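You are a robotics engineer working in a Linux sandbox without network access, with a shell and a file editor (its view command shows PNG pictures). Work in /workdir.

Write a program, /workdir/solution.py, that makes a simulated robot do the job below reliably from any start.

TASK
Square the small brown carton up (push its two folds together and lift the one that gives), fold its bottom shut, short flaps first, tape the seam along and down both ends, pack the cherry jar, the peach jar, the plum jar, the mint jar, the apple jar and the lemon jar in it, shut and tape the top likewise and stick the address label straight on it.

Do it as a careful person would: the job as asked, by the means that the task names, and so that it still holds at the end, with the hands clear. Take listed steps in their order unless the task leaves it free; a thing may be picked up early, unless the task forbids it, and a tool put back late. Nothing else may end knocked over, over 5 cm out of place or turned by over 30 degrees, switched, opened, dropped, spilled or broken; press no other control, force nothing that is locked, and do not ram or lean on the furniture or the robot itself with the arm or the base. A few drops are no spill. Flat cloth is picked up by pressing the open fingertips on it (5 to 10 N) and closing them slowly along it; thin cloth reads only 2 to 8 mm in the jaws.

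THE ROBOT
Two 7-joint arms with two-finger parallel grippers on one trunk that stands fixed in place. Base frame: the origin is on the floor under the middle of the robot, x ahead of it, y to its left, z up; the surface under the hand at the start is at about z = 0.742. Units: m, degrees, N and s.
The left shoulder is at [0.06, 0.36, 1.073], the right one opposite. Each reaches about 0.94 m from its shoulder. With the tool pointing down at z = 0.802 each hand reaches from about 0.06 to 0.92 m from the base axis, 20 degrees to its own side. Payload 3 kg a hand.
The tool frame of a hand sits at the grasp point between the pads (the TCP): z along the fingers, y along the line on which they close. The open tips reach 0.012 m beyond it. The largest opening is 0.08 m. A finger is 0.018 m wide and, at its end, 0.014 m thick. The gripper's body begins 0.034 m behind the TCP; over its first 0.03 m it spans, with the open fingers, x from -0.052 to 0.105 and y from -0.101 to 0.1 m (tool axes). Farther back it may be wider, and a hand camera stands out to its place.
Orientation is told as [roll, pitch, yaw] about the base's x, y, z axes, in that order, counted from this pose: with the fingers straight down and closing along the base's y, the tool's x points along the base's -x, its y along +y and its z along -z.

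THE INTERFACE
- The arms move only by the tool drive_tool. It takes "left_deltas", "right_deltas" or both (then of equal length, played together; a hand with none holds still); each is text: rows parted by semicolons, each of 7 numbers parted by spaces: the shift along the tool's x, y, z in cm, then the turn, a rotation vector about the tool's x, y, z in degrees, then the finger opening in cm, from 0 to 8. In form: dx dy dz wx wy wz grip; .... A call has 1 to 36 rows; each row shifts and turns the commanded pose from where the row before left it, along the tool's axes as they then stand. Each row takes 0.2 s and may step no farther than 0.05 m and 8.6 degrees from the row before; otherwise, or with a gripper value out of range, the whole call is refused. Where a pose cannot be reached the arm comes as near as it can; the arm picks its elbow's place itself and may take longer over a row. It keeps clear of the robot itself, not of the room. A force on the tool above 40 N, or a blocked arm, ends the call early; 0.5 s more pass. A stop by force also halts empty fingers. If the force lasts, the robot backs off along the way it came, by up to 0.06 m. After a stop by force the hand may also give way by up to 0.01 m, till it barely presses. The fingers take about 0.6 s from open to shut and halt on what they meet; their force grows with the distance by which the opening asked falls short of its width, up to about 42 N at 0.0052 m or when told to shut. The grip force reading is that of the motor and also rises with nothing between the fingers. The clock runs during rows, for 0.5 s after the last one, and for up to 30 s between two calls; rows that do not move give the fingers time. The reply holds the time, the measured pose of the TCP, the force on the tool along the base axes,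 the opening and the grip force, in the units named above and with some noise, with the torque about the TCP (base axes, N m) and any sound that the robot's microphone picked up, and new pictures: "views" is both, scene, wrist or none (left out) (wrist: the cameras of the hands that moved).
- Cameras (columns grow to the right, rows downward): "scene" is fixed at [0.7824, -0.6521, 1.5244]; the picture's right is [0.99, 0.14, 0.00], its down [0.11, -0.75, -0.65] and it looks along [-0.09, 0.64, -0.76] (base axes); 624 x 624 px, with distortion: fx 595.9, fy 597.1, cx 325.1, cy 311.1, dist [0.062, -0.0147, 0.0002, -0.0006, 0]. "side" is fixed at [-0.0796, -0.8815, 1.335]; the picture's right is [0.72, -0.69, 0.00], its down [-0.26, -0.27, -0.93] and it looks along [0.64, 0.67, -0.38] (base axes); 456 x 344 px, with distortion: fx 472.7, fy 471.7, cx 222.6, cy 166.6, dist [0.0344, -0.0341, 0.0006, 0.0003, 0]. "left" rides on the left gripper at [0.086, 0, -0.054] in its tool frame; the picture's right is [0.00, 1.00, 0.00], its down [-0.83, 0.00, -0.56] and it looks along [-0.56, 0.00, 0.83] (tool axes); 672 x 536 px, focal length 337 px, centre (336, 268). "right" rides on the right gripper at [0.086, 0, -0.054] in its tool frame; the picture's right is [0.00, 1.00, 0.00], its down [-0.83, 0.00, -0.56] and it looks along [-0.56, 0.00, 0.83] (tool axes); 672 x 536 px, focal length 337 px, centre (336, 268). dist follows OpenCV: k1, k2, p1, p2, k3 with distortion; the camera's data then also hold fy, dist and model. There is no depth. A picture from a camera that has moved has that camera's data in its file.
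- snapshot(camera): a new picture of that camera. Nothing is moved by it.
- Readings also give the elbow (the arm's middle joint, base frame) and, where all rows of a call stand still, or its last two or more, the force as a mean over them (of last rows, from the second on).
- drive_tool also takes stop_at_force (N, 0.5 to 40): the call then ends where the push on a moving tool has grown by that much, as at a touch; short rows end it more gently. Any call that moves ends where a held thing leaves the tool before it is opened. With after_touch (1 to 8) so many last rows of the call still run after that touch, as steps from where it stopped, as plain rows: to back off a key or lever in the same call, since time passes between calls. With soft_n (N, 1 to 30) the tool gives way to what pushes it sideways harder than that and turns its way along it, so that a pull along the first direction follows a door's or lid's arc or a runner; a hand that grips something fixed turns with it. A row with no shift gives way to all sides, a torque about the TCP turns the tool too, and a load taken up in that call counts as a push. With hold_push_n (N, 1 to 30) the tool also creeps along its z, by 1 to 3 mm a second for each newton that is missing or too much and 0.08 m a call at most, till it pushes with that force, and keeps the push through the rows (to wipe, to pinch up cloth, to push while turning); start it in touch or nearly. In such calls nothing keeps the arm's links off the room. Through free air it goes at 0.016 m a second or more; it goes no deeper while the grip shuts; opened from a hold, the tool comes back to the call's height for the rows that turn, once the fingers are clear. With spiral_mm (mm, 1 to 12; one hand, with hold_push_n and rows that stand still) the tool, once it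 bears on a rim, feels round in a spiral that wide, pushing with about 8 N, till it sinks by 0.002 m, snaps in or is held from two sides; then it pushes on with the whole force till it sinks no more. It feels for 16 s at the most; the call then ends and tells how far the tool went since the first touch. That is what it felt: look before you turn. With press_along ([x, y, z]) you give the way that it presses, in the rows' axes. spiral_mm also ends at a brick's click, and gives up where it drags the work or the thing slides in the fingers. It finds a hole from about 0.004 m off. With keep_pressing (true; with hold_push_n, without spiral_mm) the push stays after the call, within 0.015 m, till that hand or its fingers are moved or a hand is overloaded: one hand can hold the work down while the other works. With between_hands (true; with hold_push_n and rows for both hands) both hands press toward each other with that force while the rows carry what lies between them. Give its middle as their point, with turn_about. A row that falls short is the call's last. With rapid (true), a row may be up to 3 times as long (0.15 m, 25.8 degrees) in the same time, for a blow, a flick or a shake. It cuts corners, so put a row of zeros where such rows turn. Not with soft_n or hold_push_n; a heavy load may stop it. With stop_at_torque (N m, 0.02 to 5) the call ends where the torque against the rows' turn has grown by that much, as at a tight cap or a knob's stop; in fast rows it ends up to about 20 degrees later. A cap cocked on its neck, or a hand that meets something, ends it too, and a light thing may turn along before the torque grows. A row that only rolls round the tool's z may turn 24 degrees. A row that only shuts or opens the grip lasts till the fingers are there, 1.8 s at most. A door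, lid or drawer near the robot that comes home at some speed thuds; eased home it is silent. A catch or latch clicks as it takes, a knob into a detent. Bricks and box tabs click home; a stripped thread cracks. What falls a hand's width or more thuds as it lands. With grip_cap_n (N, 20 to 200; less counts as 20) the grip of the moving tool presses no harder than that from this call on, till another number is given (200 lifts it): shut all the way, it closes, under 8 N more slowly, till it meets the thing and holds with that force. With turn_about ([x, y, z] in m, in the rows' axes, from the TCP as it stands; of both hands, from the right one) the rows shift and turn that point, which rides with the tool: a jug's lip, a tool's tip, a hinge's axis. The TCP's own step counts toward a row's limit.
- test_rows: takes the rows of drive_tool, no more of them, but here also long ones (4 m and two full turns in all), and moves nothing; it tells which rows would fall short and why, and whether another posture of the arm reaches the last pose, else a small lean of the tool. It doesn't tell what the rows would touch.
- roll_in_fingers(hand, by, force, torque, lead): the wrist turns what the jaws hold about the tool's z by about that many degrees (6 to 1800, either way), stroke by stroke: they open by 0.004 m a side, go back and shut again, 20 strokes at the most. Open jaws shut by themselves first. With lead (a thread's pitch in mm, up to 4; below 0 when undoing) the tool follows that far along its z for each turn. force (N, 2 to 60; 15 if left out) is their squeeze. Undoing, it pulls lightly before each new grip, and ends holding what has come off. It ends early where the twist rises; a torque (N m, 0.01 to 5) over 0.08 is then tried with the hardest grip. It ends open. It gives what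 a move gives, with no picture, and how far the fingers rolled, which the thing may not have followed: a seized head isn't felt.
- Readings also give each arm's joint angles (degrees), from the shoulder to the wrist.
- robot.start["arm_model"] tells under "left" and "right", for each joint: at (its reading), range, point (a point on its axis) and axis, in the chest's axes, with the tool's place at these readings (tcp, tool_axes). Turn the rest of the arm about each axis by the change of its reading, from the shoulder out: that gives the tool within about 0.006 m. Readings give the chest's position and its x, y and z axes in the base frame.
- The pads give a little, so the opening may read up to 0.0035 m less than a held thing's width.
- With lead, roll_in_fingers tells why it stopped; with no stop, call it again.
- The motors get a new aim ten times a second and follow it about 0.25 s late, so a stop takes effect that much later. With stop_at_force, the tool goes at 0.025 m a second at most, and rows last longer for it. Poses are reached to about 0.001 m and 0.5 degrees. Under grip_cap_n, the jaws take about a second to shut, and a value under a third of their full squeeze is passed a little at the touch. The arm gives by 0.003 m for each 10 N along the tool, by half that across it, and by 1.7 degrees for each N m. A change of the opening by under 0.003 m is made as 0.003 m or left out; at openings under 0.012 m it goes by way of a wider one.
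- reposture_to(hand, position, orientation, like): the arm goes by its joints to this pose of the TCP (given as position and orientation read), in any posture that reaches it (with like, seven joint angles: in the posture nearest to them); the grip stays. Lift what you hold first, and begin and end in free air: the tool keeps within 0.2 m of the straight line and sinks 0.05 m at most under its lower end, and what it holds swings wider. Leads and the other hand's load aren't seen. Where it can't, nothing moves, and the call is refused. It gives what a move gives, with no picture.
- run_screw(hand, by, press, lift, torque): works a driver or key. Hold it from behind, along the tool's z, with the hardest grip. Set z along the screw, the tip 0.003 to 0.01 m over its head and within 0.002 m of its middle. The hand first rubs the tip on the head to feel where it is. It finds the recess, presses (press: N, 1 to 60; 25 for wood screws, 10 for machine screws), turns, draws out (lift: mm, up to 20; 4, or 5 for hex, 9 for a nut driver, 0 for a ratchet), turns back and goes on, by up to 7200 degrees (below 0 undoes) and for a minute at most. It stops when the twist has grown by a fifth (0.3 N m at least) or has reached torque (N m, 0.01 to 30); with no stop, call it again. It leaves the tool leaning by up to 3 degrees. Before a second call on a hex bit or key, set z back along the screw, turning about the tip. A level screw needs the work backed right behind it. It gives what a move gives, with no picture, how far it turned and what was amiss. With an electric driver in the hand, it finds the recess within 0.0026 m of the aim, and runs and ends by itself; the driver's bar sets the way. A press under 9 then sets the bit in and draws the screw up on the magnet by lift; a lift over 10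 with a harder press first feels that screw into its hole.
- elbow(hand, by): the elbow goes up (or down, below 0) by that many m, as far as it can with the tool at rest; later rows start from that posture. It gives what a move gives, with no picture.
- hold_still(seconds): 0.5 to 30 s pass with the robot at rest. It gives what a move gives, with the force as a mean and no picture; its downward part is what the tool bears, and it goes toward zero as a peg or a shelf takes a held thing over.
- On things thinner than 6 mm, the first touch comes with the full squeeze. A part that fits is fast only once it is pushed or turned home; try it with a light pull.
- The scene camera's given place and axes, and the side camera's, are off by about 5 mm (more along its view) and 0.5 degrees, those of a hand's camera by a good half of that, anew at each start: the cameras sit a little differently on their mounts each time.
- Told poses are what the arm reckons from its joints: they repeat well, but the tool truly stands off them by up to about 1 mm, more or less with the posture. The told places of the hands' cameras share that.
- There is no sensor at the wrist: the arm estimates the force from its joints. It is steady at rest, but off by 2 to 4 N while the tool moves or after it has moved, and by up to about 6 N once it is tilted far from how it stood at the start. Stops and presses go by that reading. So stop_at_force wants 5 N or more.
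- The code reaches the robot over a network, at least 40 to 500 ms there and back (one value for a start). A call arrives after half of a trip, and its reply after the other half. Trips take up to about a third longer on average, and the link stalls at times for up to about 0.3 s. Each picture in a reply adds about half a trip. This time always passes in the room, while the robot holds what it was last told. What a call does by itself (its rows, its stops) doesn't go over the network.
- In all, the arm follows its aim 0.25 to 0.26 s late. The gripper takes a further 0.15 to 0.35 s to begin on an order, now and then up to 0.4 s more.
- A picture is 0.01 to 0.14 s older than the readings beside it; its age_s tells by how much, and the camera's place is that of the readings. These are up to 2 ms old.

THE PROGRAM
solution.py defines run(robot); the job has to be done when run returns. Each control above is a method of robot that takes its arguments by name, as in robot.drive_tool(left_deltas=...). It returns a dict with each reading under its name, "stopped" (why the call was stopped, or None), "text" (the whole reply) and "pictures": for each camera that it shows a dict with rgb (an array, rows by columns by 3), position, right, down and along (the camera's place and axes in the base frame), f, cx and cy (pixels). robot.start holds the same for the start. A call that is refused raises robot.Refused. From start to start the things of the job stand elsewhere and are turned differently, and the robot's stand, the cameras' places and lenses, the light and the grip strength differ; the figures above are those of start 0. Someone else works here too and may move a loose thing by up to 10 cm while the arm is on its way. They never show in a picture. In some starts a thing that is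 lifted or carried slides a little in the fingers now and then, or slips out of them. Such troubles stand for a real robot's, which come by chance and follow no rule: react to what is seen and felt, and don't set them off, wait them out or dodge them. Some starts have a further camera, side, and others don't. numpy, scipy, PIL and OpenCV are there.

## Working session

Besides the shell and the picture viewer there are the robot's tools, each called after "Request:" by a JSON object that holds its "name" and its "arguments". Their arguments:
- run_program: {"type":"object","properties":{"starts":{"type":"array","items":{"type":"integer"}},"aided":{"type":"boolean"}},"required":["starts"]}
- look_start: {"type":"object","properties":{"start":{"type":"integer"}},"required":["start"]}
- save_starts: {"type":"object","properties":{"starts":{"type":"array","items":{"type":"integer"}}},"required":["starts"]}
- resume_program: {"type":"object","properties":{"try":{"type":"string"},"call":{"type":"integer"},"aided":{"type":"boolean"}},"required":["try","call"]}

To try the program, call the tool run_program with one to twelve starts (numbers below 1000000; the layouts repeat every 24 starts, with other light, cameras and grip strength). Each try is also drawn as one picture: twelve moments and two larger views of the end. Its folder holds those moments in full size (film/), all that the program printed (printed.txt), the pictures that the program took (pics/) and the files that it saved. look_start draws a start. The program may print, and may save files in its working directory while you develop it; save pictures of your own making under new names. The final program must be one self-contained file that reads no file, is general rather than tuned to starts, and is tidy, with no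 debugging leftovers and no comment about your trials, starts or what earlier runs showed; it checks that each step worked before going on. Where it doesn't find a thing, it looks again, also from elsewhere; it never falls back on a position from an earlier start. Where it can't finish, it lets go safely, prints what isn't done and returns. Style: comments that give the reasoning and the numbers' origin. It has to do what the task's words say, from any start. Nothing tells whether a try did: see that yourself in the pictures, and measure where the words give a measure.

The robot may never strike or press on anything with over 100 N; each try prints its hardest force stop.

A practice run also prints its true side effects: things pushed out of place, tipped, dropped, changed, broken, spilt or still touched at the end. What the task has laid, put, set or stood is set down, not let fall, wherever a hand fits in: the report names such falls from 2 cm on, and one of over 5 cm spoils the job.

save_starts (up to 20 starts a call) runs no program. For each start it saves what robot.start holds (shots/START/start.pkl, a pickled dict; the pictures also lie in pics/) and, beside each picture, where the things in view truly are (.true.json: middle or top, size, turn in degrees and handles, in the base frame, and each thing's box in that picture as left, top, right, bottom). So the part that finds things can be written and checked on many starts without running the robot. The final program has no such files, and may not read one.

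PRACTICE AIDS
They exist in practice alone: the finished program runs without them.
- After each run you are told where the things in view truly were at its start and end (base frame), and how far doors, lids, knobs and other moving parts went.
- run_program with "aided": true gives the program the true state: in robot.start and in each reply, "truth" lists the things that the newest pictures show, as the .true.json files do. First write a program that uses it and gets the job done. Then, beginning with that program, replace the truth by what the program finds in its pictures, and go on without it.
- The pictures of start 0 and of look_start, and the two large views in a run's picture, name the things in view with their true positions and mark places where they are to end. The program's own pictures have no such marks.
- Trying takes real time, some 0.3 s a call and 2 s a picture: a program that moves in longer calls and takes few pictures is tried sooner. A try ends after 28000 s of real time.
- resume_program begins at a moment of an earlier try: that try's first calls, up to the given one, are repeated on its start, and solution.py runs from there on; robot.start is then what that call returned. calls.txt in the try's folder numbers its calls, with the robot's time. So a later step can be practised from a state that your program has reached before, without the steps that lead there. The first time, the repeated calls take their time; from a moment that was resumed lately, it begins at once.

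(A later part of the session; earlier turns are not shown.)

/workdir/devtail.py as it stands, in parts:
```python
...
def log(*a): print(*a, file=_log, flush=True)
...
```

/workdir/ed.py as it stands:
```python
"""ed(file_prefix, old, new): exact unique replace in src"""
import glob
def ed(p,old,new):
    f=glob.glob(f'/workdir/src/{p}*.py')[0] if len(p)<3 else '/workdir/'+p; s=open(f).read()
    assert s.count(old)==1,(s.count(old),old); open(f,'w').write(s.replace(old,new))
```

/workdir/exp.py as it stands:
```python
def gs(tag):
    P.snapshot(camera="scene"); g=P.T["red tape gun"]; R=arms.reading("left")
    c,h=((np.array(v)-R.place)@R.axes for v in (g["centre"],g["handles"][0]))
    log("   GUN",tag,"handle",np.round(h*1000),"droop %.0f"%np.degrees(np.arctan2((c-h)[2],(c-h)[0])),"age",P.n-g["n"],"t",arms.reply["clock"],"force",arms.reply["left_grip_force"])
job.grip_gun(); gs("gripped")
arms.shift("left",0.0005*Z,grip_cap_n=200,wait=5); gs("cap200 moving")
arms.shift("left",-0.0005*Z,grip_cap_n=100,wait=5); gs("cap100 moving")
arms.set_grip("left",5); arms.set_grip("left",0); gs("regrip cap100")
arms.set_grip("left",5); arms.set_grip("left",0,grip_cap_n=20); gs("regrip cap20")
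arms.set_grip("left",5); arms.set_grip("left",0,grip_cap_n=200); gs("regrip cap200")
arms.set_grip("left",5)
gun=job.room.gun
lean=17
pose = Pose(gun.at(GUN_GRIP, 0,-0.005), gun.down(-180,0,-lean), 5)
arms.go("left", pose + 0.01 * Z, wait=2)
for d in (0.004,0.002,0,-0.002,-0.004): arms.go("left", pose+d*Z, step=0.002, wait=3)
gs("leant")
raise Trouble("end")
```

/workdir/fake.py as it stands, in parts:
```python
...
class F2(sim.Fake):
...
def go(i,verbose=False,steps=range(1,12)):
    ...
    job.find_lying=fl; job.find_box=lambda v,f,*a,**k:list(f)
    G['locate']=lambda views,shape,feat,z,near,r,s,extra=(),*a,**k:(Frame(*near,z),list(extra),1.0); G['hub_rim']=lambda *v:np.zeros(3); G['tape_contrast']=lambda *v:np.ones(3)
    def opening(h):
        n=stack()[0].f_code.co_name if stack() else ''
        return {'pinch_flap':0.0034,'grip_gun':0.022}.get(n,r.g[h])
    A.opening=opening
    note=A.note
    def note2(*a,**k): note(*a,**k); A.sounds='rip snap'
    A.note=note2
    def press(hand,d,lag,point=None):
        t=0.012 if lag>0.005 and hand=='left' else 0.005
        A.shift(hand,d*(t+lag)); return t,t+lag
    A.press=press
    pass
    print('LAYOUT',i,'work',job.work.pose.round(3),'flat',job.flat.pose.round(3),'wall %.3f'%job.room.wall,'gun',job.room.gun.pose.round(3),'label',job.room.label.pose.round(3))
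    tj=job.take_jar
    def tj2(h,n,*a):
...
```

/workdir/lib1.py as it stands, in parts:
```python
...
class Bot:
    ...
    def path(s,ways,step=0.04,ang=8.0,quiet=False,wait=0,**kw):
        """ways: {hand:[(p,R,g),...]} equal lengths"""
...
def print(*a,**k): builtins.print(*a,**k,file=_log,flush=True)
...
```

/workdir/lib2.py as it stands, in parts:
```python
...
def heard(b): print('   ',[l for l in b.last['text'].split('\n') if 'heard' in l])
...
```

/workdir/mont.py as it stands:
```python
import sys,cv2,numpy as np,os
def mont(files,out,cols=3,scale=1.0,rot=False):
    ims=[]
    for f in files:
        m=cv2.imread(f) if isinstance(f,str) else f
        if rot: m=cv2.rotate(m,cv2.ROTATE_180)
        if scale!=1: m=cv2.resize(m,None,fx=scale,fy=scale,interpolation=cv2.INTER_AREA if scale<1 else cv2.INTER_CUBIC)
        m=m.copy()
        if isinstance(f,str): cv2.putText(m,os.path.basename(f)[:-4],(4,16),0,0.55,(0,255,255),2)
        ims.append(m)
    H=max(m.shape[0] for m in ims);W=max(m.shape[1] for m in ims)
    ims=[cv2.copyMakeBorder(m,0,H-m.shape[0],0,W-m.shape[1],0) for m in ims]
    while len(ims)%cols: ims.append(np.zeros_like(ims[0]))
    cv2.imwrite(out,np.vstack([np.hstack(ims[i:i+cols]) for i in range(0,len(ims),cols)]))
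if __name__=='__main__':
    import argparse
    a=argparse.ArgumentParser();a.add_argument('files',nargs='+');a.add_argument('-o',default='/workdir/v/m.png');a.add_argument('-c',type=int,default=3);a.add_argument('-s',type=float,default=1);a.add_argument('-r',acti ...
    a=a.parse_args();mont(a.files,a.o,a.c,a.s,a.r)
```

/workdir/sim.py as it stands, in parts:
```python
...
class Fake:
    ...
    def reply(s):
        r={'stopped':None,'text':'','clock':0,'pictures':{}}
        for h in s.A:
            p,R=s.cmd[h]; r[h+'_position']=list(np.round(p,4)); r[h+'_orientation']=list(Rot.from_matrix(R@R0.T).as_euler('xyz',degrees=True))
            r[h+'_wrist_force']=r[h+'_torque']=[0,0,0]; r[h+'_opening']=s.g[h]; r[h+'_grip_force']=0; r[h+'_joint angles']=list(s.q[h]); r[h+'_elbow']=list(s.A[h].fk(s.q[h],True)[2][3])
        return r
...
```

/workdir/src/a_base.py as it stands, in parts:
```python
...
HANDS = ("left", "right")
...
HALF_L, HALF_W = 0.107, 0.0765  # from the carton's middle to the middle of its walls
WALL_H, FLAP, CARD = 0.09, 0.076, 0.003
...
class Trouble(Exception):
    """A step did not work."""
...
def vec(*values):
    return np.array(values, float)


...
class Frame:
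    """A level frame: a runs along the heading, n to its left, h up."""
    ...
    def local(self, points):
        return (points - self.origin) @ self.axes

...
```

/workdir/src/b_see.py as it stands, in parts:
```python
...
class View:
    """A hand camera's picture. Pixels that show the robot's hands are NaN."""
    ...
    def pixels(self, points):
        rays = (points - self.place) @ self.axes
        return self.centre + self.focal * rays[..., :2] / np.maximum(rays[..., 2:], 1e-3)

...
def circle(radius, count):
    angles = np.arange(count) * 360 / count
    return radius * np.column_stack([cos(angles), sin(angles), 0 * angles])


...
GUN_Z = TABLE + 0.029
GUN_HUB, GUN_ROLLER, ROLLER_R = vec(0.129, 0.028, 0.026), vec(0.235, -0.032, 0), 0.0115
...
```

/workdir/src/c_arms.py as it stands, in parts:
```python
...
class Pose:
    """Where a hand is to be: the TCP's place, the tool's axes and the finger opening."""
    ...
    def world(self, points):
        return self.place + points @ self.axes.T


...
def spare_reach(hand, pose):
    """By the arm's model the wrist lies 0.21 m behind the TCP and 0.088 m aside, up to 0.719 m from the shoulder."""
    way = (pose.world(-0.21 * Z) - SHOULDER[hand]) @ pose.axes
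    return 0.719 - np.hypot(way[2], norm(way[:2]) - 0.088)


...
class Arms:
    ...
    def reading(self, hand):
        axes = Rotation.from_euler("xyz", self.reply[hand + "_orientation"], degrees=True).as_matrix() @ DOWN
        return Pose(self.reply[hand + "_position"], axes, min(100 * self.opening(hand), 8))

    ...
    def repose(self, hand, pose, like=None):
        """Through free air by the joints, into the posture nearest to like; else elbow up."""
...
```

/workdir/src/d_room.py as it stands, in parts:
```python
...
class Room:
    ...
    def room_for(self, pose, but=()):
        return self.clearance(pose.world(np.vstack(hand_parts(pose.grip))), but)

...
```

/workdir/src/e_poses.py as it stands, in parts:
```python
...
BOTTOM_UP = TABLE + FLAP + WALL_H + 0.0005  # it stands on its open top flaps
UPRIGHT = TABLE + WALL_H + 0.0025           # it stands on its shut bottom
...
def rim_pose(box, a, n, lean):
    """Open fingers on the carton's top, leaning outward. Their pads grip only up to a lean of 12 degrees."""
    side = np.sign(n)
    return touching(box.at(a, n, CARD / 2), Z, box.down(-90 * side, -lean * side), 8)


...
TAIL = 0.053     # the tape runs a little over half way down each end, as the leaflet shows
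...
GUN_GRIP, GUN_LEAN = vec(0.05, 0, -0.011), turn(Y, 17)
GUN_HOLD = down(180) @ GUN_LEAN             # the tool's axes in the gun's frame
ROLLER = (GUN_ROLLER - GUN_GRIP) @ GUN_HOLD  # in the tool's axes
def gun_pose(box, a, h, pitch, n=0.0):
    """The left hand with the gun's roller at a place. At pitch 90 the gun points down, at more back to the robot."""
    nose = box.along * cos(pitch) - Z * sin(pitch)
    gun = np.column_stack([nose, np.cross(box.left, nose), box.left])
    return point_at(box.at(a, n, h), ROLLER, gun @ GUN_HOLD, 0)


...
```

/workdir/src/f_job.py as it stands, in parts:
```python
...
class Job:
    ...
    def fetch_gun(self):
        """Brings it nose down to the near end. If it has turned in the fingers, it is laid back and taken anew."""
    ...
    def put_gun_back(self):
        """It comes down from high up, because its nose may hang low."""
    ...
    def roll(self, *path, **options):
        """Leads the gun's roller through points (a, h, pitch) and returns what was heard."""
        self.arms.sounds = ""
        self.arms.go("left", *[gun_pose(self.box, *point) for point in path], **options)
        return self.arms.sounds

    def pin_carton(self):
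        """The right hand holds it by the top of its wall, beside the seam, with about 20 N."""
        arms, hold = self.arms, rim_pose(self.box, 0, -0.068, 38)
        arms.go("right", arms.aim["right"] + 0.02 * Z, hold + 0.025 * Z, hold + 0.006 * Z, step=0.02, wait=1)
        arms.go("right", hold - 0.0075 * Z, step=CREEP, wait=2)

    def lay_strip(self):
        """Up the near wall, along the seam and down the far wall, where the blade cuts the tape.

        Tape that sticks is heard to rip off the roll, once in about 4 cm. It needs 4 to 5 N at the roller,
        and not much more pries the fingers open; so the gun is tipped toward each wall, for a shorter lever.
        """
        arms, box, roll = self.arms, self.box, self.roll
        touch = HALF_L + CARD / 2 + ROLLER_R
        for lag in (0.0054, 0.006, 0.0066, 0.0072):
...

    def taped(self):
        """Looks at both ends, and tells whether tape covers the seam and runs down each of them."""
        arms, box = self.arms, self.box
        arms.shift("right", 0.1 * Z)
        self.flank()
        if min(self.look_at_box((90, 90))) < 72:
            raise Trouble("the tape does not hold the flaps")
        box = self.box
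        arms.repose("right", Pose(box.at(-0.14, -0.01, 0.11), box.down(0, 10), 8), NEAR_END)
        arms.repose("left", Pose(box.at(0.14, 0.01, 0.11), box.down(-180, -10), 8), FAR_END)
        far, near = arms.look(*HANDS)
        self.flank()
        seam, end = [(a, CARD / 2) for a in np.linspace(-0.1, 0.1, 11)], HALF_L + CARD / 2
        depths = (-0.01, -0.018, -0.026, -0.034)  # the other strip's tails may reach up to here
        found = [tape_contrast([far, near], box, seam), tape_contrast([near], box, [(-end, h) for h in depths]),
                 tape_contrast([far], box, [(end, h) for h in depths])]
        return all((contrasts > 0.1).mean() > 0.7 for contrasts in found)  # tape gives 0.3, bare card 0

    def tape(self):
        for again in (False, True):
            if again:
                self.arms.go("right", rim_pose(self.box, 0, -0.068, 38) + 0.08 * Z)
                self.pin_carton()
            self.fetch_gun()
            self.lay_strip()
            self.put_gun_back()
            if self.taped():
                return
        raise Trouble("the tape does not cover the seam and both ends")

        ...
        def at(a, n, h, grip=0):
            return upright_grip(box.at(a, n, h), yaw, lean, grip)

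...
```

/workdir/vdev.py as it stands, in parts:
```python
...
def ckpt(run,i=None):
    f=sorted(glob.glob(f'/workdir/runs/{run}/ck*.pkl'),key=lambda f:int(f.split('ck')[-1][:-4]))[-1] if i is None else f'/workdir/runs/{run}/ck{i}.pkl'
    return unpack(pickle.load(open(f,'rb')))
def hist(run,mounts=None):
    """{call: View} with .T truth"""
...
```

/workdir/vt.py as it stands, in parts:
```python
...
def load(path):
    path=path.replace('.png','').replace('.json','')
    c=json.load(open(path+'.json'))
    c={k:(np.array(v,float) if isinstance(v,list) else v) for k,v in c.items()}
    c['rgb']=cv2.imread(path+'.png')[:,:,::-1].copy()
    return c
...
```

```bash
cd /workdir && python3 -c "
import cv2,numpy as np
m=cv2.imread('runs/070_start20/film.png'); print(m.shape)
for f in ('09_373s','11_387s'): print(cv2.imread('runs/070_start20/film/'+f+'.png').shape)
"; ls runs/070_start20/pics | tail -3
```

```text
(1000, 1280, 3)
(400, 640, 3)
(400, 640, 3)
200_left.png
255_scene.json
255_scene.png
```

```bash
cd /workdir && python3 - <<'E'
import re
s=open('src/f_job.py').read()
i=s.index('    def lay_strip(self):'); j=s.index('    def taped(self):')
new='''    def roll_on_wall(self, a, path, force):
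        """From a, the roller goes in to the end wall and along a path of (h, pitch). Returns where it touched and left."""
        arms, inward = self.arms, -np.sign(a)
        self.roll((a, *path[0]), step=0.004, wait=2)
        free, seated = arms.lag("left", ROLLER), arms.opening("left")

        def lag():
            """The arm gives by about 0.27 mm for each newton, and by 1.7 degrees for each newton metre."""
            return force * (0.00027 + np.radians(1.7) * (arms.aim["left"].axes @ ROLLER)[2] ** 2)

        touch, aim = a + inward * np.array(arms.press("left", inward * self.box.along, lag(), ROLLER))
        for h, pitch in path[1:]:
            self.roll((aim, h, pitch), step=0.005, wait=1)
            behind = inward * (free - arms.lag("left", ROLLER)) @ self.box.along
            pried = arms.opening("left") > seated + 0.0008
            aim += inward * np.clip(lag() - behind, -0.001, 0 if pried else 0.0015)
        return touch, aim - inward * lag()

    def lay_strip(self, force):
        """Up the near wall, along the seam and down the far wall, where the blade cuts the tape.

        Tape that sticks is heard to rip off the roll, once in about 4 cm. It needs some 4 N at the roller,
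        and not much more pries a weak grip open; so the gun is tipped toward each wall, for a shorter lever.
        """
        arms, box, roll = self.arms, self.box, self.roll
        end, heights = HALF_L + CARD / 2 + ROLLER_R, np.linspace(-0.011, -TAIL, 5)
        for more in (0, 0.5, 1, 1.5):
            roll((-end - 0.02, 0.03, 90), (-end - 0.02, -TAIL, 74))
            arms.sounds = ""
            near, _ = self.roll_on_wall(-end - 0.012, [(h, 74) for h in heights[::-1]], force + more)
            # Under load the roller locks on the edge, so it is eased round it.
            roll((near + 0.003, 0.001, 78), (near + 0.005, 0.009, 85), (near + 0.011, 0.015, 92),
                 (near + 0.021, 0.018, 100), step=0.008, swing=4, wait=2)
            if "rip" in arms.sounds:
                break
        else:
            raise Trouble("the tape does not take")
        top = 0.018 - arms.press("left", -Z, 0.003, ROLLER)[1]
        roll((near + 0.044, top, 100), step=0.008, wait=1)
        self.pin_carton()  # the tape now holds the flaps
        # The gun tips back on the way: below 135 degrees its blade would cut the tape at the far wall.
        far = near + 2 * end
        roll((0, top, 104), (0.046, top, 118), (far - 0.029, top, 144), step=0.012, swing=5)
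        roll((far - 0.016, top - 0.001, 144), (far - 0.004, top, 144), (far + 0.005, 0.004, 144), step=0.005)

        def tipped(h):
            """As far as the leaflet leaves room for the hand."""
            return next((pitch for pitch in range(158, 140, -2)
                         if self.room.room_for(gun_pose(box, far + 0.004, h, pitch), self.room.jars) > 0.005), 140)

        _, wall = self.roll_on_wall(far + 0.007, [(h, tipped(h)) for h in heights], force + 0.5)
        # Tipped forward, the blade meets the tape. The roller eases off and goes on a little, which keeps that taut.
        arms.sounds = ""
        for k, pitch in enumerate(range(137, 112, -4)):
            roll((wall - 0.002 + 0.001 * k, -TAIL - 0.002 * (k + 1), pitch), swing=2, wait=2)
            if "snap" in arms.sounds:
                break
        else:
            raise Trouble("the tape is not cut")
        roll((wall + 0.012, -TAIL, pitch), (wall + 0.014, 0.04, 115), step=0.02)
        roll((0.05, 0.08, 90, 0.1))

'''
s=s[:i]+new+s[j:]
open('src/f_job.py','w').write(s)
from ed import ed
ed('f','''        """Leads the gun's roller through points (a, h, pitch) and returns what was heard."""
        self.arms.sounds = ""
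        self.arms.go("left", *[gun_pose(self.box, *point) for point in path], **options)
        return self.arms.sounds
''','''        """Leads the gun's roller through points (a, h, pitch)."""
        self.arms.go("left", *[gun_pose(self.box, *point) for point in path], **options)
''')
ed('f','''        for again in (False, True):
            if again:
                self.arms.go("right", rim_pose(self.box, 0, -0.068, 38) + 0.08 * Z)
                self.pin_carton()
            self.fetch_gun()
            self.lay_strip()
''','''        for again in (0, 1):
            if again:
                self.arms.go("right", rim_pose(self.box, 0, -0.068, 38) + 0.08 * Z)
                self.pin_carton()
            self.fetch_gun()
            self.lay_strip(4.7 + again)
''')
ed('fake.py',"t=0.012 if lag>0.005 and hand=='left' else 0.005","t=0.012 if d@job.box.along>0.5 else 0.006")
ed('fake.py',"A.note=note2","A.note=note2; A.lag=lambda *a:np.zeros(3)")
E
python3 fake.py -v 10 s5,10 | grep "roll\|TROU\|Err" | cut -c1-110 | awk 'NR%2==0' ; ./mk 5 061_start20:5
```

```text
  roll:1335 l arms 101 wall 266 lenv 319 renv 163 l[11,-5,37,143,149,37,-173]
  roll:1335 l arms 82 wall 266 lenv 318 renv 163 l[10,-6,36,142,145,36,-170]
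  roll:1335 l arms 74 wall 263 lenv 328 renv 163 l[10,-8,35,141,142,35,-165]
  roll:1335 l arms 44 wall 260 lenv 340 renv 163 l[8,-5,25,132,110,42,-118]
  roll:1335 l arms 24 wall 238 lenv 93 renv 99 l[-1,49,13,69,78,68,-59]
  roll:1335 l FAIL LEFT ROW 11 arms 54 wall 225 lenv 23 renv 99 ! lq4 20 l[-8,93,84,23,0,71,-24]
  roll:1335 l FAIL LEFT ROW 1 arms 55 wall 217 lenv 19 renv 99 ! lq4 24 l[-10,93,83,27,0,69,-25]
  roll:1335 l arms 59 wall 180 lenv 14 renv 99 l[-17,93,83,40,-1,62,-27]
  roll:1335 l arms 46 wall 102 lenv 20 renv 99 l[-32,88,83,73,-7,42,-38]
  roll:1335 l arms 63 wall -2 lenv 213 renv 99 ! wall -2 l[-71,67,99,135,-25,9,-43]
  roll:1335 l arms 101 wall 282 lenv 385 renv 130 l[17,7,29,143,154,44,-186]
  roll:1335 l arms 82 wall 280 lenv 377 renv 130 l[16,6,28,142,151,43,-183]
  roll:1335 l arms 74 wall 276 lenv 385 renv 130 l[16,3,29,142,149,41,-180]
  roll:1335 l arms 44 wall 270 lenv 354 renv 130 l[10,3,23,133,117,43,-130]
  roll:1335 l arms 24 wall 244 lenv 54 renv 105 l[1,55,11,68,81,69,-65]
  roll:1335 l arms 54 wall 245 lenv 3 renv 105 l[2,72,9,42,78,74,-53]
  roll:1335 l arms 53 wall 245 lenv 11 renv 105 l[2,67,9,52,79,72,-59]
  roll:1335 l arms 48 wall 246 lenv 13 renv 105 l[2,64,10,58,80,69,-66]
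  roll:1335 l arms 46 wall 246 lenv 20 renv 105 l[2,60,10,65,81,67,-74]
  roll:1335 l arms 63 wall 243 lenv 174 renv 105 l[0,-1,14,131,98,53,-127]
('061_start20', 5) resume call 151
```

```bash
cd /workdir && python3 - <<'E'
from vdev import *
for z in (BOTTOM_UP,UPRIGHT):
  for y in (0.02,0.07):
    box=Frame(.613,y,20,z)
    print(z,y,[[round(1000*spare_reach('left',gun_pose(box,.127,h,p))) for p in (140,144,148,152,156)] for h in (-.011,-.053)])
E
```

```text
0.9084999999999999 0.02 [[37, 26, 16, 6, -3], [36, 25, 14, 3, -7]]
0.9084999999999999 0.07 [[41, 29, 18, 8, -1], [40, 28, 16, 5, -5]]
0.8344999999999999 0.02 [[34, 22, 11, 0, -11], [29, 17, 4, -7, -18]]
0.8344999999999999 0.07 [[38, 25, 13, 2, -9], [33, 20, 7, -5, -16]]
```

```bash
cd /workdir && python3 - <<'E'
s=open('src/f_job.py').read()
i=s.index('''
        def tipped(h):'''); j=s.index('        # Tipped forward, the blade')
s=s[:i]+'''        # The arm's reach, and lower down the leaflet, allow no more pitch than this.
        _, wall = self.roll_on_wall(far + 0.007, list(zip(heights, np.linspace(147, 142, 5))), force + 0.3)
'''+s[j:]
open('src/f_job.py','w').write(s)
E
python3 fake.py -v 10 s5,10 | grep "roll\|TROU\|Err" | cut -c1-110 | grep "!" ; ./mk 5 061_start20:5
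```

```text
('061_start20', 5) resume call 151
```

Request:
{"name": "resume_program", "arguments": {"try": "061_start20", "call": 151, "aided": true}}

```text
start 20: the program ran to its end; ended at 360 s after 51 calls; force stops 0; side effects: gift carton front bottom is still touched; gift gun is still touched; picture: runs/071_start20/film.png
truly, at the start (base frame, m): cherry jar middle [0.628, 0.261, 0.77], turned 161.0 degrees; small brown carton inside top [0.679, 0.086, 0.82], turned -97.0 degrees; peach jar middle [0.729, 0.295, 0.77], turned -90.0 degrees; plum jar middle [0.823, 0.292, 0.77], turned -84.0 degrees; mint jar middle [0.674, -0.364, 0.77], turned 160.0 degrees; apple jar middle [0.633, -0.207, 0.77], turned 70.0 degrees; lemon jar middle [0.755, -0.215, 0.77], turned -62.0 degrees; address label middle [0.757, -0.335, 0.817], turned -90.0 degrees; label feeder middle [0.783, -0.335, 0.779], turned -90.0 degrees; small brown carton left bottom flap middle [0.643, 0.121, 0.75], turned to 0.0 degrees (shut 90.0, open 0.0); small brown carton front bottom flap middle [0.636, 0.091, 0.744], turned to 0.0 degrees (shut 90.0, open 0.0); small brown carton right wall middle [0.697, -0.098, 0.746], turned to 2.0 degrees (shut 90.0, open 0.0); small brown carton right bottom flap middle [0.618, -0.088, 0.746], turned to -0.0 degrees (shut 90.0, open 0.0); small brown carton back wall middle [0.701, -0.068, 0.753], turned to 178.0 degrees (shut 90.0, open 0.0); small brown carton back bottom flap middle [0.618, -0.058, 0.753], turned to 0.0 degrees (shut 90.0, open 0.0); small brown carton right top flap middle [0.777, -0.107, 0.746], turned to -0.0 degrees (shut 90.0, open 0.0)
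truly, at the end (base frame, m): small brown carton middle [0.638, -0.044, 0.863], turned 17.0 degrees; small brown carton inside top [0.615, 0.029, 0.903], turned 17.0 degrees; peach jar middle [0.593, 0.302, 0.77], turned -128.0 degrees; plum jar middle [0.823, 0.292, 0.77], turned -84.0 degrees; mint jar middle [0.674, -0.364, 0.77], turned 160.0 degrees; apple jar middle [0.592, -0.238, 0.77], turned 68.0 degrees; lemon jar middle [0.755, -0.215, 0.77], turned -62.0 degrees; address label middle [0.757, -0.335, 0.817], turned -90.0 degrees; small brown carton front bottom flap middle [0.627, -0.008, 0.909], turned to 90.3 degrees (shut 90.0, open 0.0); red tape gun middle [0.751, 0.074, 0.996], turned -159.0 degrees; small brown carton right bottom flap middle [0.68, 0.049, 0.905], turned to 90.0 degrees (shut 90.0, open 0.0); small brown carton left bottom flap middle [0.549, 0.008, 0.905], turned to 90.0 degrees (shut 90.0, open 0.0); small brown carton back bottom flap middle [0.603, 0.065, 0.909], turned to 90.3 degrees (shut 90.0, open 0.0); small brown carton left wall middle [0.513, -0.003, 0.863], turned to 90.4 degrees (shut 90.0, open 0.0); small brown carton right wall middle [0.717, 0.061, 0.863], turned to 90.4 degrees (shut 90.0, open 0.0); small brown carton front top flap middle [0.638, -0.043, 0.78], turned to 2.3 degrees (shut 90.0, open 0.0)
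truly, parts that move: small brown carton left bottom flap turns from 90 (shut) to 0 (open) degrees: 0 at the start, 0 to 90 on the way, 90 at the end; small brown carton front bottom flap turns from 90 (shut) to 0 (open) degrees: 0 at the start, 0 to 90.3 on the way, 90.3 at the end; small brown carton right wall turns from 90 (shut) to 0 (open) degrees: 2 at the start, 2 to 90.4 on the way, 90.4 at the end; small brown carton right bottom flap turns from 90 (shut) to 0 (open) degrees: -0 at the start, -0 to 90 on the way, 90 at the end; small brown carton back wall turns from 90 (shut) to 0 (open) degrees: 178 at the start, 89.7 to 178 on the way, 89.7 at the end; small brown carton back bottom flap turns from 90 (shut) to 0 (open) degrees: 0 at the start, 0 to 90.3 on the way, 90.3 at the end; small brown carton right top flap turns from 90 (shut) to 0 (open) degrees: -0 at the start, -0 to -0 on the way, -0 at the end; small brown carton left wall turns from 90 (shut) to 0 (open) degrees: 90.3 at the start, 90.3 to 90.4 on the way, 90.4 at the end
```

```bash
cd /workdir && ./D 071_start20 | grep -v "LOC\|RP" | tail -n +13 | sed 's/ F [-0-9,]*//' | head -70
```

```text
167 1335  g22.1/25 ROL -0.7,0.4,-1.0 T0.04 
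168 1353  g22.1/25 ROL -0.3,-0.1,-0.4 T0.17 
169 1353  g22.1/25 ROL -1.5,0.7,-0.7 T0.38 
170 1353  g22.1/25 ROL -3.7,0.2,-2.1 T0.57 
171 1353  g22.1/26 ROL -4.7,0.0,-2.2 T0.68 
172 1353  g22.3/26 ROL -4.5,0.2,-2.3 T0.66 
173 1353  g22.3/25 ROL -5.0,0.3,-2.0 T0.63 
174 1335  g22.3/25 ROL -4.5,-0.4,-2.5 T0.86 
175 1335  g22.6/25 ROL -4.8,-0.2,-2.3 T0.78 heard: rip 
176 1335  g22.8/25 ROL -4.8,-0.6,-2.5 T0.83 heard: rip 
177 1335  g22.8/25 ROL -5.0,-0.2,-2.6 T0.91 
178 1335  g22.1/26 ROL 1.6,1.3,-0.8 T-0.16 heard: rip 
179 1380  g22.1/25 ROL 0.4,0.7,1.9 T-0.15 
180 1335  g22.1/25 ROL -0.2,0.7,1.8 T0.03 heard: rip 
181 1340  |r .635,-.038,.931 lag 0.4,-0.4,0.5 g79.9/0 
182 1341  |r .635,-.038,.926 lag 0.5,-0.5,8.1 g79.9/0 
183 1335  g22.1/25 ROL -0.4,1.0,0.8 T-0.04 heard: rip, rip, rip, rip 
184 1335  g22.1/25 ROL 0.6,0.2,-0.5 T-0.23 heard: rip 
185 1335  g22.1/25 ROL 0.3,0.9,-0.3 T-0.31 
186 1353  g22.1/25 ROL 0.6,1.3,-0.1 T-0.41 
187 1353  g22.1/25 ROL 2.8,1.2,-1.6 T-0.54 
188 1353  g22.1/25 ROL 3.0,1.0,-0.5 T-0.69 
189 1353  g22.1/25 ROL 3.4,1.1,-1.9 T-0.75 heard: rip 
190 1353  g22.3/25 ROL 3.3,1.1,-1.3 T-0.73 heard: rip 
191 1335  g22.3/25 ROL 2.9,0.1,-1.0 T-0.79 
192 1335  g22.3/25 ROL 3.4,1.1,-1.4 T-0.83 
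193 1335  g22.6/25 ROL 3.5,1.1,-1.9 T-0.72 
194 1335  g22.6/25 ROL 3.6,0.4,-1.4 T-0.89 
195 1335  g22.6/25 ROL 1.5,1.2,-0.4 T-0.59 
196 1335  g22.6/25 ROL 0.5,1.5,0.1 T-0.46 
197 1335  g22.6/25 ROL 4.5,1.4,0.8 T-0.71 
198 1335  g22.8/25 ROL 7.5,2.0,3.3 T-0.64 
199 1335  g23.5/25 ROL 9.7,2.3,5.0 T-0.48 
200 1335  g24.2/25 ROL 10.4,2.6,6.9 T-0.65 
201 1335  g24.7/25 ROL 11.5,2.5,10.7 T-0.70 
== TROUBLE the tape is not cut ['tape:1424', 'lay_strip:1396']
     .6150 .0290 .8630 psi 17.4 
```

```bash
cd /workdir && python3 -c "
import cv2,glob,numpy as np
f=sorted(glob.glob('runs/071_start20/pics/*scene.png'))[-1]
m=cv2.imread(f); print(f,m.shape)
from vdev import *
c=json.load(open(f[:-4]+'.json')); c['rgb']=m; v=View('left',c,[],np.zeros(6)); u=v.pixels(vec(.72,.07,.92)).astype(int); print(u)
cv2.imwrite('v/m.png',cv2.resize(m[max(u[1]-130,0):u[1]+90,u[0]-130:u[0]+130],None,fx=3.2,fy=3.2,interpolation=cv2.INTER_CUBIC))
"
```

```text
runs/071_start20/pics/241_scene.png (624, 624, 3)
[396 248]
```

View /workdir/v/m.png

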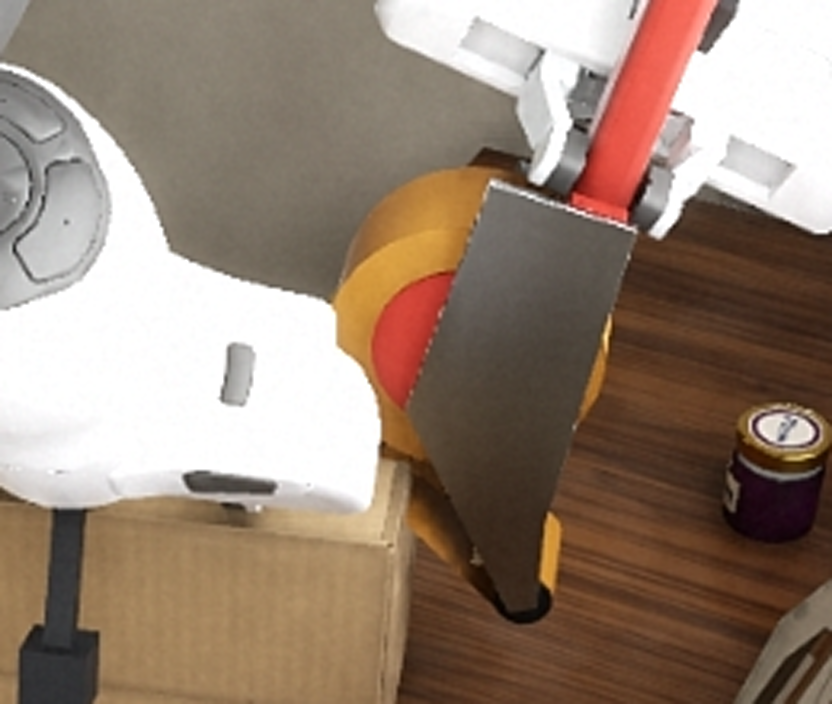

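```bash
cd /workdir
python3 -c "
import pickle; s=pickle.load(open('shots/48/start.pkl','rb')); print([k for k in s if 'left' not in k and 'right' not in k]); print(s['text'][-300:])"
cat > pre.py <<'E'
arms.reply=P.r.start; box=job.box; roll=job.roll
for h in HANDS: arms.aim[h]=arms.reading(h)
arms.aim["left"].grip=0
arms.repose("left",arms.aim["left"],arms.reply["left_joint angles"])
a0,n0,h0=box.local(arms.aim["left"].world(ROLLER)); log("roller",a0,n0,h0)
job.gun_home=Pose(job.room.gun.at(*GUN_GRIP), job.room.gun.axes @ GUN_HOLD, 0)
def finish(wall,pitch=133):
    roll((wall + 0.012, -TAIL, pitch), (wall + 0.014, 0.04, 120), step=0.02)
    roll((0.05, 0.08, 90, 0.1))
    job.put_gun_back(); arms.aim["right"]=arms.reading("right"); arms.repose("right",arms.aim["right"]+0.02*Z,arms.reply["right_joint angles"])
    log("TAPED",job.taped())
    raise Trouble("end")
E
cat pre.py - > exp.py <<'E'
wall=a0-0.0054
roll((a0,-0.053,144),step=0.01,wait=2)
arms.sounds=""
for step,depth in ((0.002,0.006),(0.005,0.008),(0.02,0.008),(0.02,0.012),(0.02,0.016)):
    log("dab",step,depth)
    roll((wall-depth,-0.053,144),step=step)
    roll((a0,-0.053,144),step=0.01,wait=1)
    if "rip" in arms.sounds: break
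for pitch in (138,135,132):
    roll((wall+0.001,-0.055,pitch),swing=2,wait=2)
    if "snap" in arms.sounds: break
finish(wall,pitch)
E
EXP=exp.py ./mk 5 061_start20:5
```

```text
['stopped', 'text', 'clock', 'chest position', 'chest axes', 'pictures', 'arm_model']
rce: [0.0, 0.0, 0.0]
right_torque: [0.0, 0.0, 0.0]
right_opening: 0.0801
right_grip_force: 0.0
right_joint angles: [-1.1, 0.5, -0.6, 126.3, 0.0, 53.3, -1.7]
right_elbow: [0.145, -0.3632, 1.3882]
chest position: [-0.0001, 0.0001, 1.0731]
chest axes: [[1.0, 0.0, 0.0], [0.0, 1.0, 0.0], [0.0, 0.0, 1.0]]
('061_start20', 5) resume call 151
```

Request:
{"name": "resume_program", "arguments": {"try": "071_start20", "call": 185, "aided": true}}

```text
start 20: the program ran to its end; ended at 401 s after 38 calls; force stops 0; side effects: none; picture: runs/072_start20/film.png
truly, at the start (base frame, m): cherry jar middle [0.628, 0.261, 0.77], turned 161.0 degrees; small brown carton inside top [0.679, 0.086, 0.82], turned -97.0 degrees; peach jar middle [0.729, 0.295, 0.77], turned -90.0 degrees; plum jar middle [0.823, 0.292, 0.77], turned -84.0 degrees; mint jar middle [0.674, -0.364, 0.77], turned 160.0 degrees; apple jar middle [0.633, -0.207, 0.77], turned 70.0 degrees; lemon jar middle [0.755, -0.215, 0.77], turned -62.0 degrees; address label middle [0.757, -0.335, 0.817], turned -90.0 degrees; label feeder middle [0.783, -0.335, 0.779], turned -90.0 degrees; small brown carton left bottom flap middle [0.643, 0.121, 0.75], turned to 0.0 degrees (shut 90.0, open 0.0); small brown carton front bottom flap middle [0.636, 0.091, 0.744], turned to 0.0 degrees (shut 90.0, open 0.0); small brown carton right wall middle [0.697, -0.098, 0.746], turned to 2.0 degrees (shut 90.0, open 0.0); small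 brown carton right bottom flap middle [0.618, -0.088, 0.746], turned to -0.0 degrees (shut 90.0, open 0.0); small brown carton back wall middle [0.701, -0.068, 0.753], turned to 178.0 degrees (shut 90.0, open 0.0); small brown carton back bottom flap middle [0.618, -0.058, 0.753], turned to 0.0 degrees (shut 90.0, open 0.0); small brown carton right top flap middle [0.777, -0.107, 0.746], turned to -0.0 degrees (shut 90.0, open 0.0)
truly, at the end (base frame, m): small brown carton middle [0.639, -0.045, 0.863], turned 17.0 degrees; cherry jar middle [0.592, 0.232, 0.77], turned 157.0 degrees; small brown carton inside top [0.616, 0.028, 0.903], turned 17.0 degrees; peach jar middle [0.593, 0.302, 0.77], turned -128.0 degrees; plum jar middle [0.823, 0.292, 0.77], turned -84.0 degrees; mint jar middle [0.674, -0.364, 0.77], turned 160.0 degrees; apple jar middle [0.592, -0.238, 0.77], turned 68.0 degrees; lemon jar middle [0.755, -0.215, 0.77], turned -62.0 degrees; address label middle [0.757, -0.335, 0.817], turned -90.0 degrees; small brown carton back bottom flap middle [0.603, 0.065, 0.909], turned to 90.2 degrees (shut 90.0, open 0.0); small brown carton front bottom flap middle [0.627, -0.009, 0.909], turned to 90.2 degrees (shut 90.0, open 0.0); small brown carton back wall middle [0.592, 0.101, 0.863], turned to 89.7 degrees (shut 90.0, open 0.0); small brown carton left bottom flap middle [0.55, 0.008, 0.905], turned to 89.9 degrees (shut 90.0, open 0.0); small brown carton right bottom flap middle [0.681, 0.048, 0.905], turned to 89.9 degrees (shut 90.0, open 0.0); small brown carton left wall middle [0.513, -0.004, 0.863], turned to 90.3 degrees (shut 90.0, open 0.0); small brown carton right wall middle [0.717, 0.06, 0.863], turned to 90.3 degrees (shut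 90.0, open 0.0)
truly, parts that move: small brown carton left bottom flap turns from 90 (shut) to 0 (open) degrees: 0 at the start, 0 to 90 on the way, 89.9 at the end; small brown carton front bottom flap turns from 90 (shut) to 0 (open) degrees: 0 at the start, 0 to 90.3 on the way, 90.2 at the end; small brown carton right wall turns from 90 (shut) to 0 (open) degrees: 2 at the start, 2 to 90.3 on the way, 90.3 at the end; small brown carton right bottom flap turns from 90 (shut) to 0 (open) degrees: -0 at the start, -0 to 90 on the way, 89.9 at the end; small brown carton back wall turns from 90 (shut) to 0 (open) degrees: 178 at the start, 89.7 to 178 on the way, 89.7 at the end; small brown carton back bottom flap turns from 90 (shut) to 0 (open) degrees: 0 at the start, 0 to 90.3 on the way, 90.2 at the end; small brown carton right top flap turns from 90 (shut) to 0 (open) degrees: -0 at the start, -0 to 0.8 on the way, 0.8 at the end; small brown carton left wall turns from 90 (shut) to 0 (open) degrees: 90.3 at the start, 90.3 to 90.3 on the way, 90.3 at the end
```

```bash
cd /workdir && ./D 072_start20 | grep -v "LOC\|RP" | sed 's/ F [-0-9,]*//' | head -70
```

```text
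resumed from 061_start20 5
roller .12782365052265257 .0008400309789099407 -.011203818770261663
153 1335  g22.1/25 ROL 1.1,0.2,-0.6 T-0.18 
dab .002 .006
154 1335  g22.1/25 ROL 4.1,1.6,-1.3 T-0.60 
155 1335  g22.1/25 ROL 0.3,0.7,0.2 T-0.26 
dab .005 .008
156 1335  g22.6/25 ROL 4.2,1.7,-2.2 T-0.75 
157 1335  g22.6/25 ROL -0.1,0.3,-0.2 T-0.24 
dab 0.02 .008
158 1335  g22.6/25 ROL 2.9,0.3,-2.5 T-0.49 
159 1335  g22.6/25 ROL 0.7,0.5,-0.4 T-0.27 
dab 0.02 .012
160 1335  g23.0/25 ROL 4.3,0.6,-1.3 T-0.64 
161 1335  g23.0/25 ROL -0.0,0.3,-0.2 T-0.26 
dab 0.02 .016
162 1335  g23.5/25 ROL 4.6,0.6,-2.1 T-0.73 
163 1335  g23.5/25 ROL 0.3,0.6,-0.2 T-0.35 
164 1335  g23.5/25 ROL 0.5,0.1,-0.1 T-0.34 
165 1335  g23.5/25 ROL 0.5,0.3,-0.6 T-0.20 
166 1335  g23.5/25 ROL 0.5,0.2,-0.2 T-0.29 
167 1335  g23.3/24 ROL -0.0,0.6,-0.6 T-0.07 
168 1335  g22.1/25 ROL -1.1,0.9,-0.9 T-0.01 heard: snap 
169 1325  g22.1/25 ROL -0.4,0.7,-0.6 T0.03 
170 1326  g22.1/25 ROL 0.4,0.9,-3.2 T0.44 
171 1327  g22.1/26 ROL 0.3,-0.2,-0.5 T0.21 
172 1328  g22.1/25 ROL -0.1,0.8,1.0 T0.25 
173 1329  g49.9/0 
174 1331  g49.9/0 
176 1403  |r .637,-.039,1.046 lag 0.4,-0.7,0.4 g79.9/0 
179 960  g79.9/0 |r .654,-.097,1.059 lag 0.3,-0.7,0.4 F -0,0,-0 g79.9/0 
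       .6150 .0280 .8630 psi 17.4 
  TAPE [28. 28. 29. 29. 30. 32. 32. 30. 28. 27. 27.]
  TAPE [34. 34. 33. 33.]
  TAPE [-0. -0. -0. -0.]
TAPED False
== TROUBLE end ['<module>:24', 'finish:12']
     .6150 .0280 .8630 psi 17.4 
```

```bash
cd /workdir && python3 -c "
from vdev import *
H=hist('071_start20'); ks=list(H); g=H[157].T['red tape gun']; print(g)
G=Frame(*g['handles'][0][:2],g['yaw'],GUN_Z)
ims=[]
for k in (153,157):
    v=H[k]; m=cv2.imread(v.file)
    for a in np.arange(0.04,0.1,0.01):
        u=v.pixels(G.at(a,-0.011,0.0125)).astype(int); cv2.circle(m,tuple(u),1,(255,255,0),-1)
    u=v.pixels(G.at(0.08,0,0)).astype(int); r=70 if k==153 else 170; print(u)
    u=np.clip(u,r,(672-r,536-r))
    ims.append(cv2.resize(m[u[1]-r:u[1]+r,u[0]-r:u[0]+r],(560,560),interpolation=cv2.INTER_CUBIC))
cv2.imwrite('v/m.png',np.hstack(ims))
"
```

```text
{'name': 'red tape gun', 'centre': [0.768, 0.446, 0.771], 'size': [0.307, 0.125, 0.058], 'yaw': -1.0, 'tilt': 0, 'foot_top_z': [0.742, 0.8], 'handles': [[0.675, 0.429, 0.771]], 'n': 157}
[387  97]
[325 251]
```

View /workdir/v/m.png

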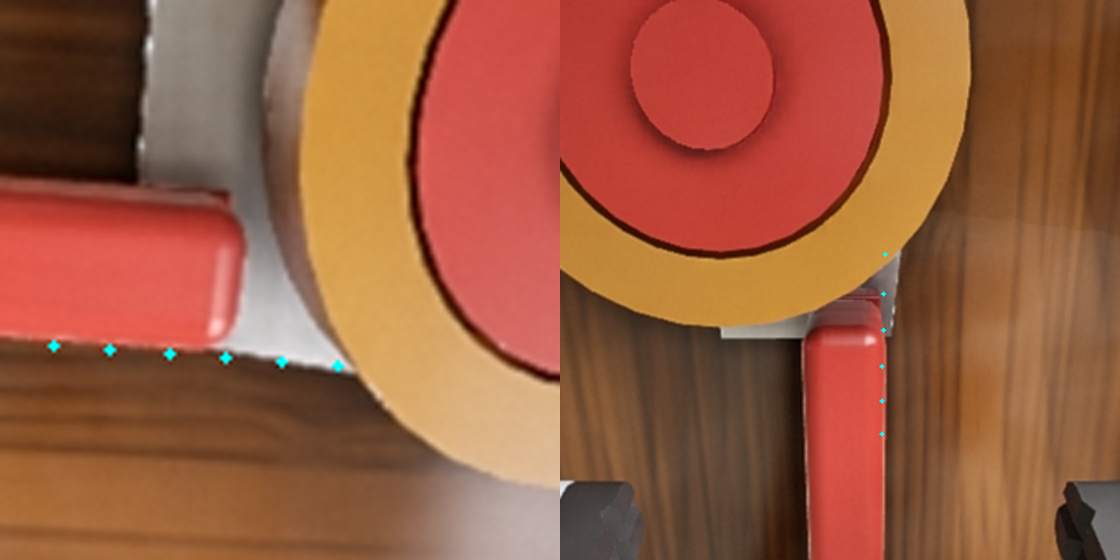

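```bash
cd /workdir && cat pre.py - > exp.py <<'E'
wall=a0-0.0054
roll((a0,-0.009,151),step=0.01,wait=2)
roll((wall-0.003,-0.009,151),step=0.003,wait=1)
roll((wall-0.005,-0.012,151),(wall-0.009,-0.053,149),step=0.008)
for pitch in (142,138,135,132):
    roll((wall-0.003,-0.055,pitch),swing=2,wait=2)
    if "snap" in arms.sounds: break
finish(wall,pitch)
E
EXP=exp.py ./mk 5 061_start20:5
```

```text
('061_start20', 5) resume call 151
```

Request:
{"name": "resume_program", "arguments": {"try": "071_start20", "call": 185, "aided": true}}

```text
start 20: the program ran to its end; ended at 339 s after 3 calls; force stops 0; side effects: gift carton front bottom is still touched; gift gun is still touched; picture: runs/073_start20/film.png
truly, at the start (base frame, m): cherry jar middle [0.628, 0.261, 0.77], turned 161.0 degrees; small brown carton inside top [0.679, 0.086, 0.82], turned -97.0 degrees; peach jar middle [0.729, 0.295, 0.77], turned -90.0 degrees; plum jar middle [0.823, 0.292, 0.77], turned -84.0 degrees; mint jar middle [0.674, -0.364, 0.77], turned 160.0 degrees; apple jar middle [0.633, -0.207, 0.77], turned 70.0 degrees; lemon jar middle [0.755, -0.215, 0.77], turned -62.0 degrees; address label middle [0.757, -0.335, 0.817], turned -90.0 degrees; label feeder middle [0.783, -0.335, 0.779], turned -90.0 degrees; small brown carton left bottom flap middle [0.643, 0.121, 0.75], turned to 0.0 degrees (shut 90.0, open 0.0); small brown carton front bottom flap middle [0.636, 0.091, 0.744], turned to 0.0 degrees (shut 90.0, open 0.0); small brown carton right wall middle [0.697, -0.098, 0.746], turned to 2.0 degrees (shut 90.0, open 0.0); small brown carton right bottom flap middle [0.618, -0.088, 0.746], turned to -0.0 degrees (shut 90.0, open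 0.0); small brown carton back wall middle [0.701, -0.068, 0.753], turned to 178.0 degrees (shut 90.0, open 0.0); small brown carton back bottom flap middle [0.618, -0.058, 0.753], turned to 0.0 degrees (shut 90.0, open 0.0); small brown carton right top flap middle [0.777, -0.107, 0.746], turned to -0.0 degrees (shut 90.0, open 0.0)
truly, at the end (base frame, m): small brown carton middle [0.638, -0.044, 0.863], turned 17.0 degrees; cherry jar middle [0.592, 0.232, 0.77], turned 157.0 degrees; small brown carton inside top [0.616, 0.029, 0.903], turned 17.0 degrees; peach jar middle [0.593, 0.302, 0.77], turned -128.0 degrees; plum jar middle [0.823, 0.292, 0.77], turned -84.0 degrees; mint jar middle [0.674, -0.364, 0.77], turned 160.0 degrees; apple jar middle [0.592, -0.238, 0.77], turned 68.0 degrees; lemon jar middle [0.755, -0.215, 0.77], turned -62.0 degrees; address label middle [0.757, -0.335, 0.817], turned -90.0 degrees; small brown carton front bottom flap middle [0.627, -0.008, 0.909], turned to 90.3 degrees (shut 90.0, open 0.0); red tape gun middle [0.825, 0.094, 1.013], turned -162.0 degrees; small brown carton right bottom flap middle [0.681, 0.049, 0.905], turned to 90.0 degrees (shut 90.0, open 0.0); small brown carton left bottom flap middle [0.549, 0.009, 0.905], turned to 90.0 degrees (shut 90.0, open 0.0); small brown carton back bottom flap middle [0.603, 0.066, 0.909], turned to 90.3 degrees (shut 90.0, open 0.0); small brown carton left wall middle [0.513, -0.003, 0.863], turned to 90.3 degrees (shut 90.0, open 0.0); small brown carton right wall middle [0.717, 0.061, 0.863], turned to 90.3 degrees (shut 90.0, open 0.0)
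truly, parts that move: small brown carton left bottom flap turns from 90 (shut) to 0 (open) degrees: 0 at the start, 0 to 90 on the way, 90 at the end; small brown carton front bottom flap turns from 90 (shut) to 0 (open) degrees: 0 at the start, 0 to 90.3 on the way, 90.3 at the end; small brown carton right wall turns from 90 (shut) to 0 (open) degrees: 2 at the start, 2 to 90.3 on the way, 90.3 at the end; small brown carton right bottom flap turns from 90 (shut) to 0 (open) degrees: -0 at the start, -0 to 90 on the way, 90 at the end; small brown carton back wall turns from 90 (shut) to 0 (open) degrees: 178 at the start, 178 to 178 on the way, 178 at the end; small brown carton back bottom flap turns from 90 (shut) to 0 (open) degrees: 0 at the start, 0 to 90.3 on the way, 90.3 at the end; small brown carton right top flap turns from 90 (shut) to 0 (open) degrees: -0 at the start, -0 to -0 on the way, -0 at the end; small brown carton left wall turns from 90 (shut) to 0 (open) degrees: 90.3 at the start, 90.3 to 90.3 on the way, 90.3 at the end
```

```bash
cd /workdir && ./D 073_start20 | grep "1335\|TAPE"; grep LOC runs/073_start20/log.txt; python3 -c "
from vdev import *
print(ckpt('061_start20',5)['job']['box'].pose)"
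```

```text
153 1335  F 2,0,-3 g22.1/25 ROL 0.3,0.9,-2.0 T-0.32 left hand out of reach, approached as far as the arm can: row 2 (row
[ 0.6144  0.0277 17.5189]
```

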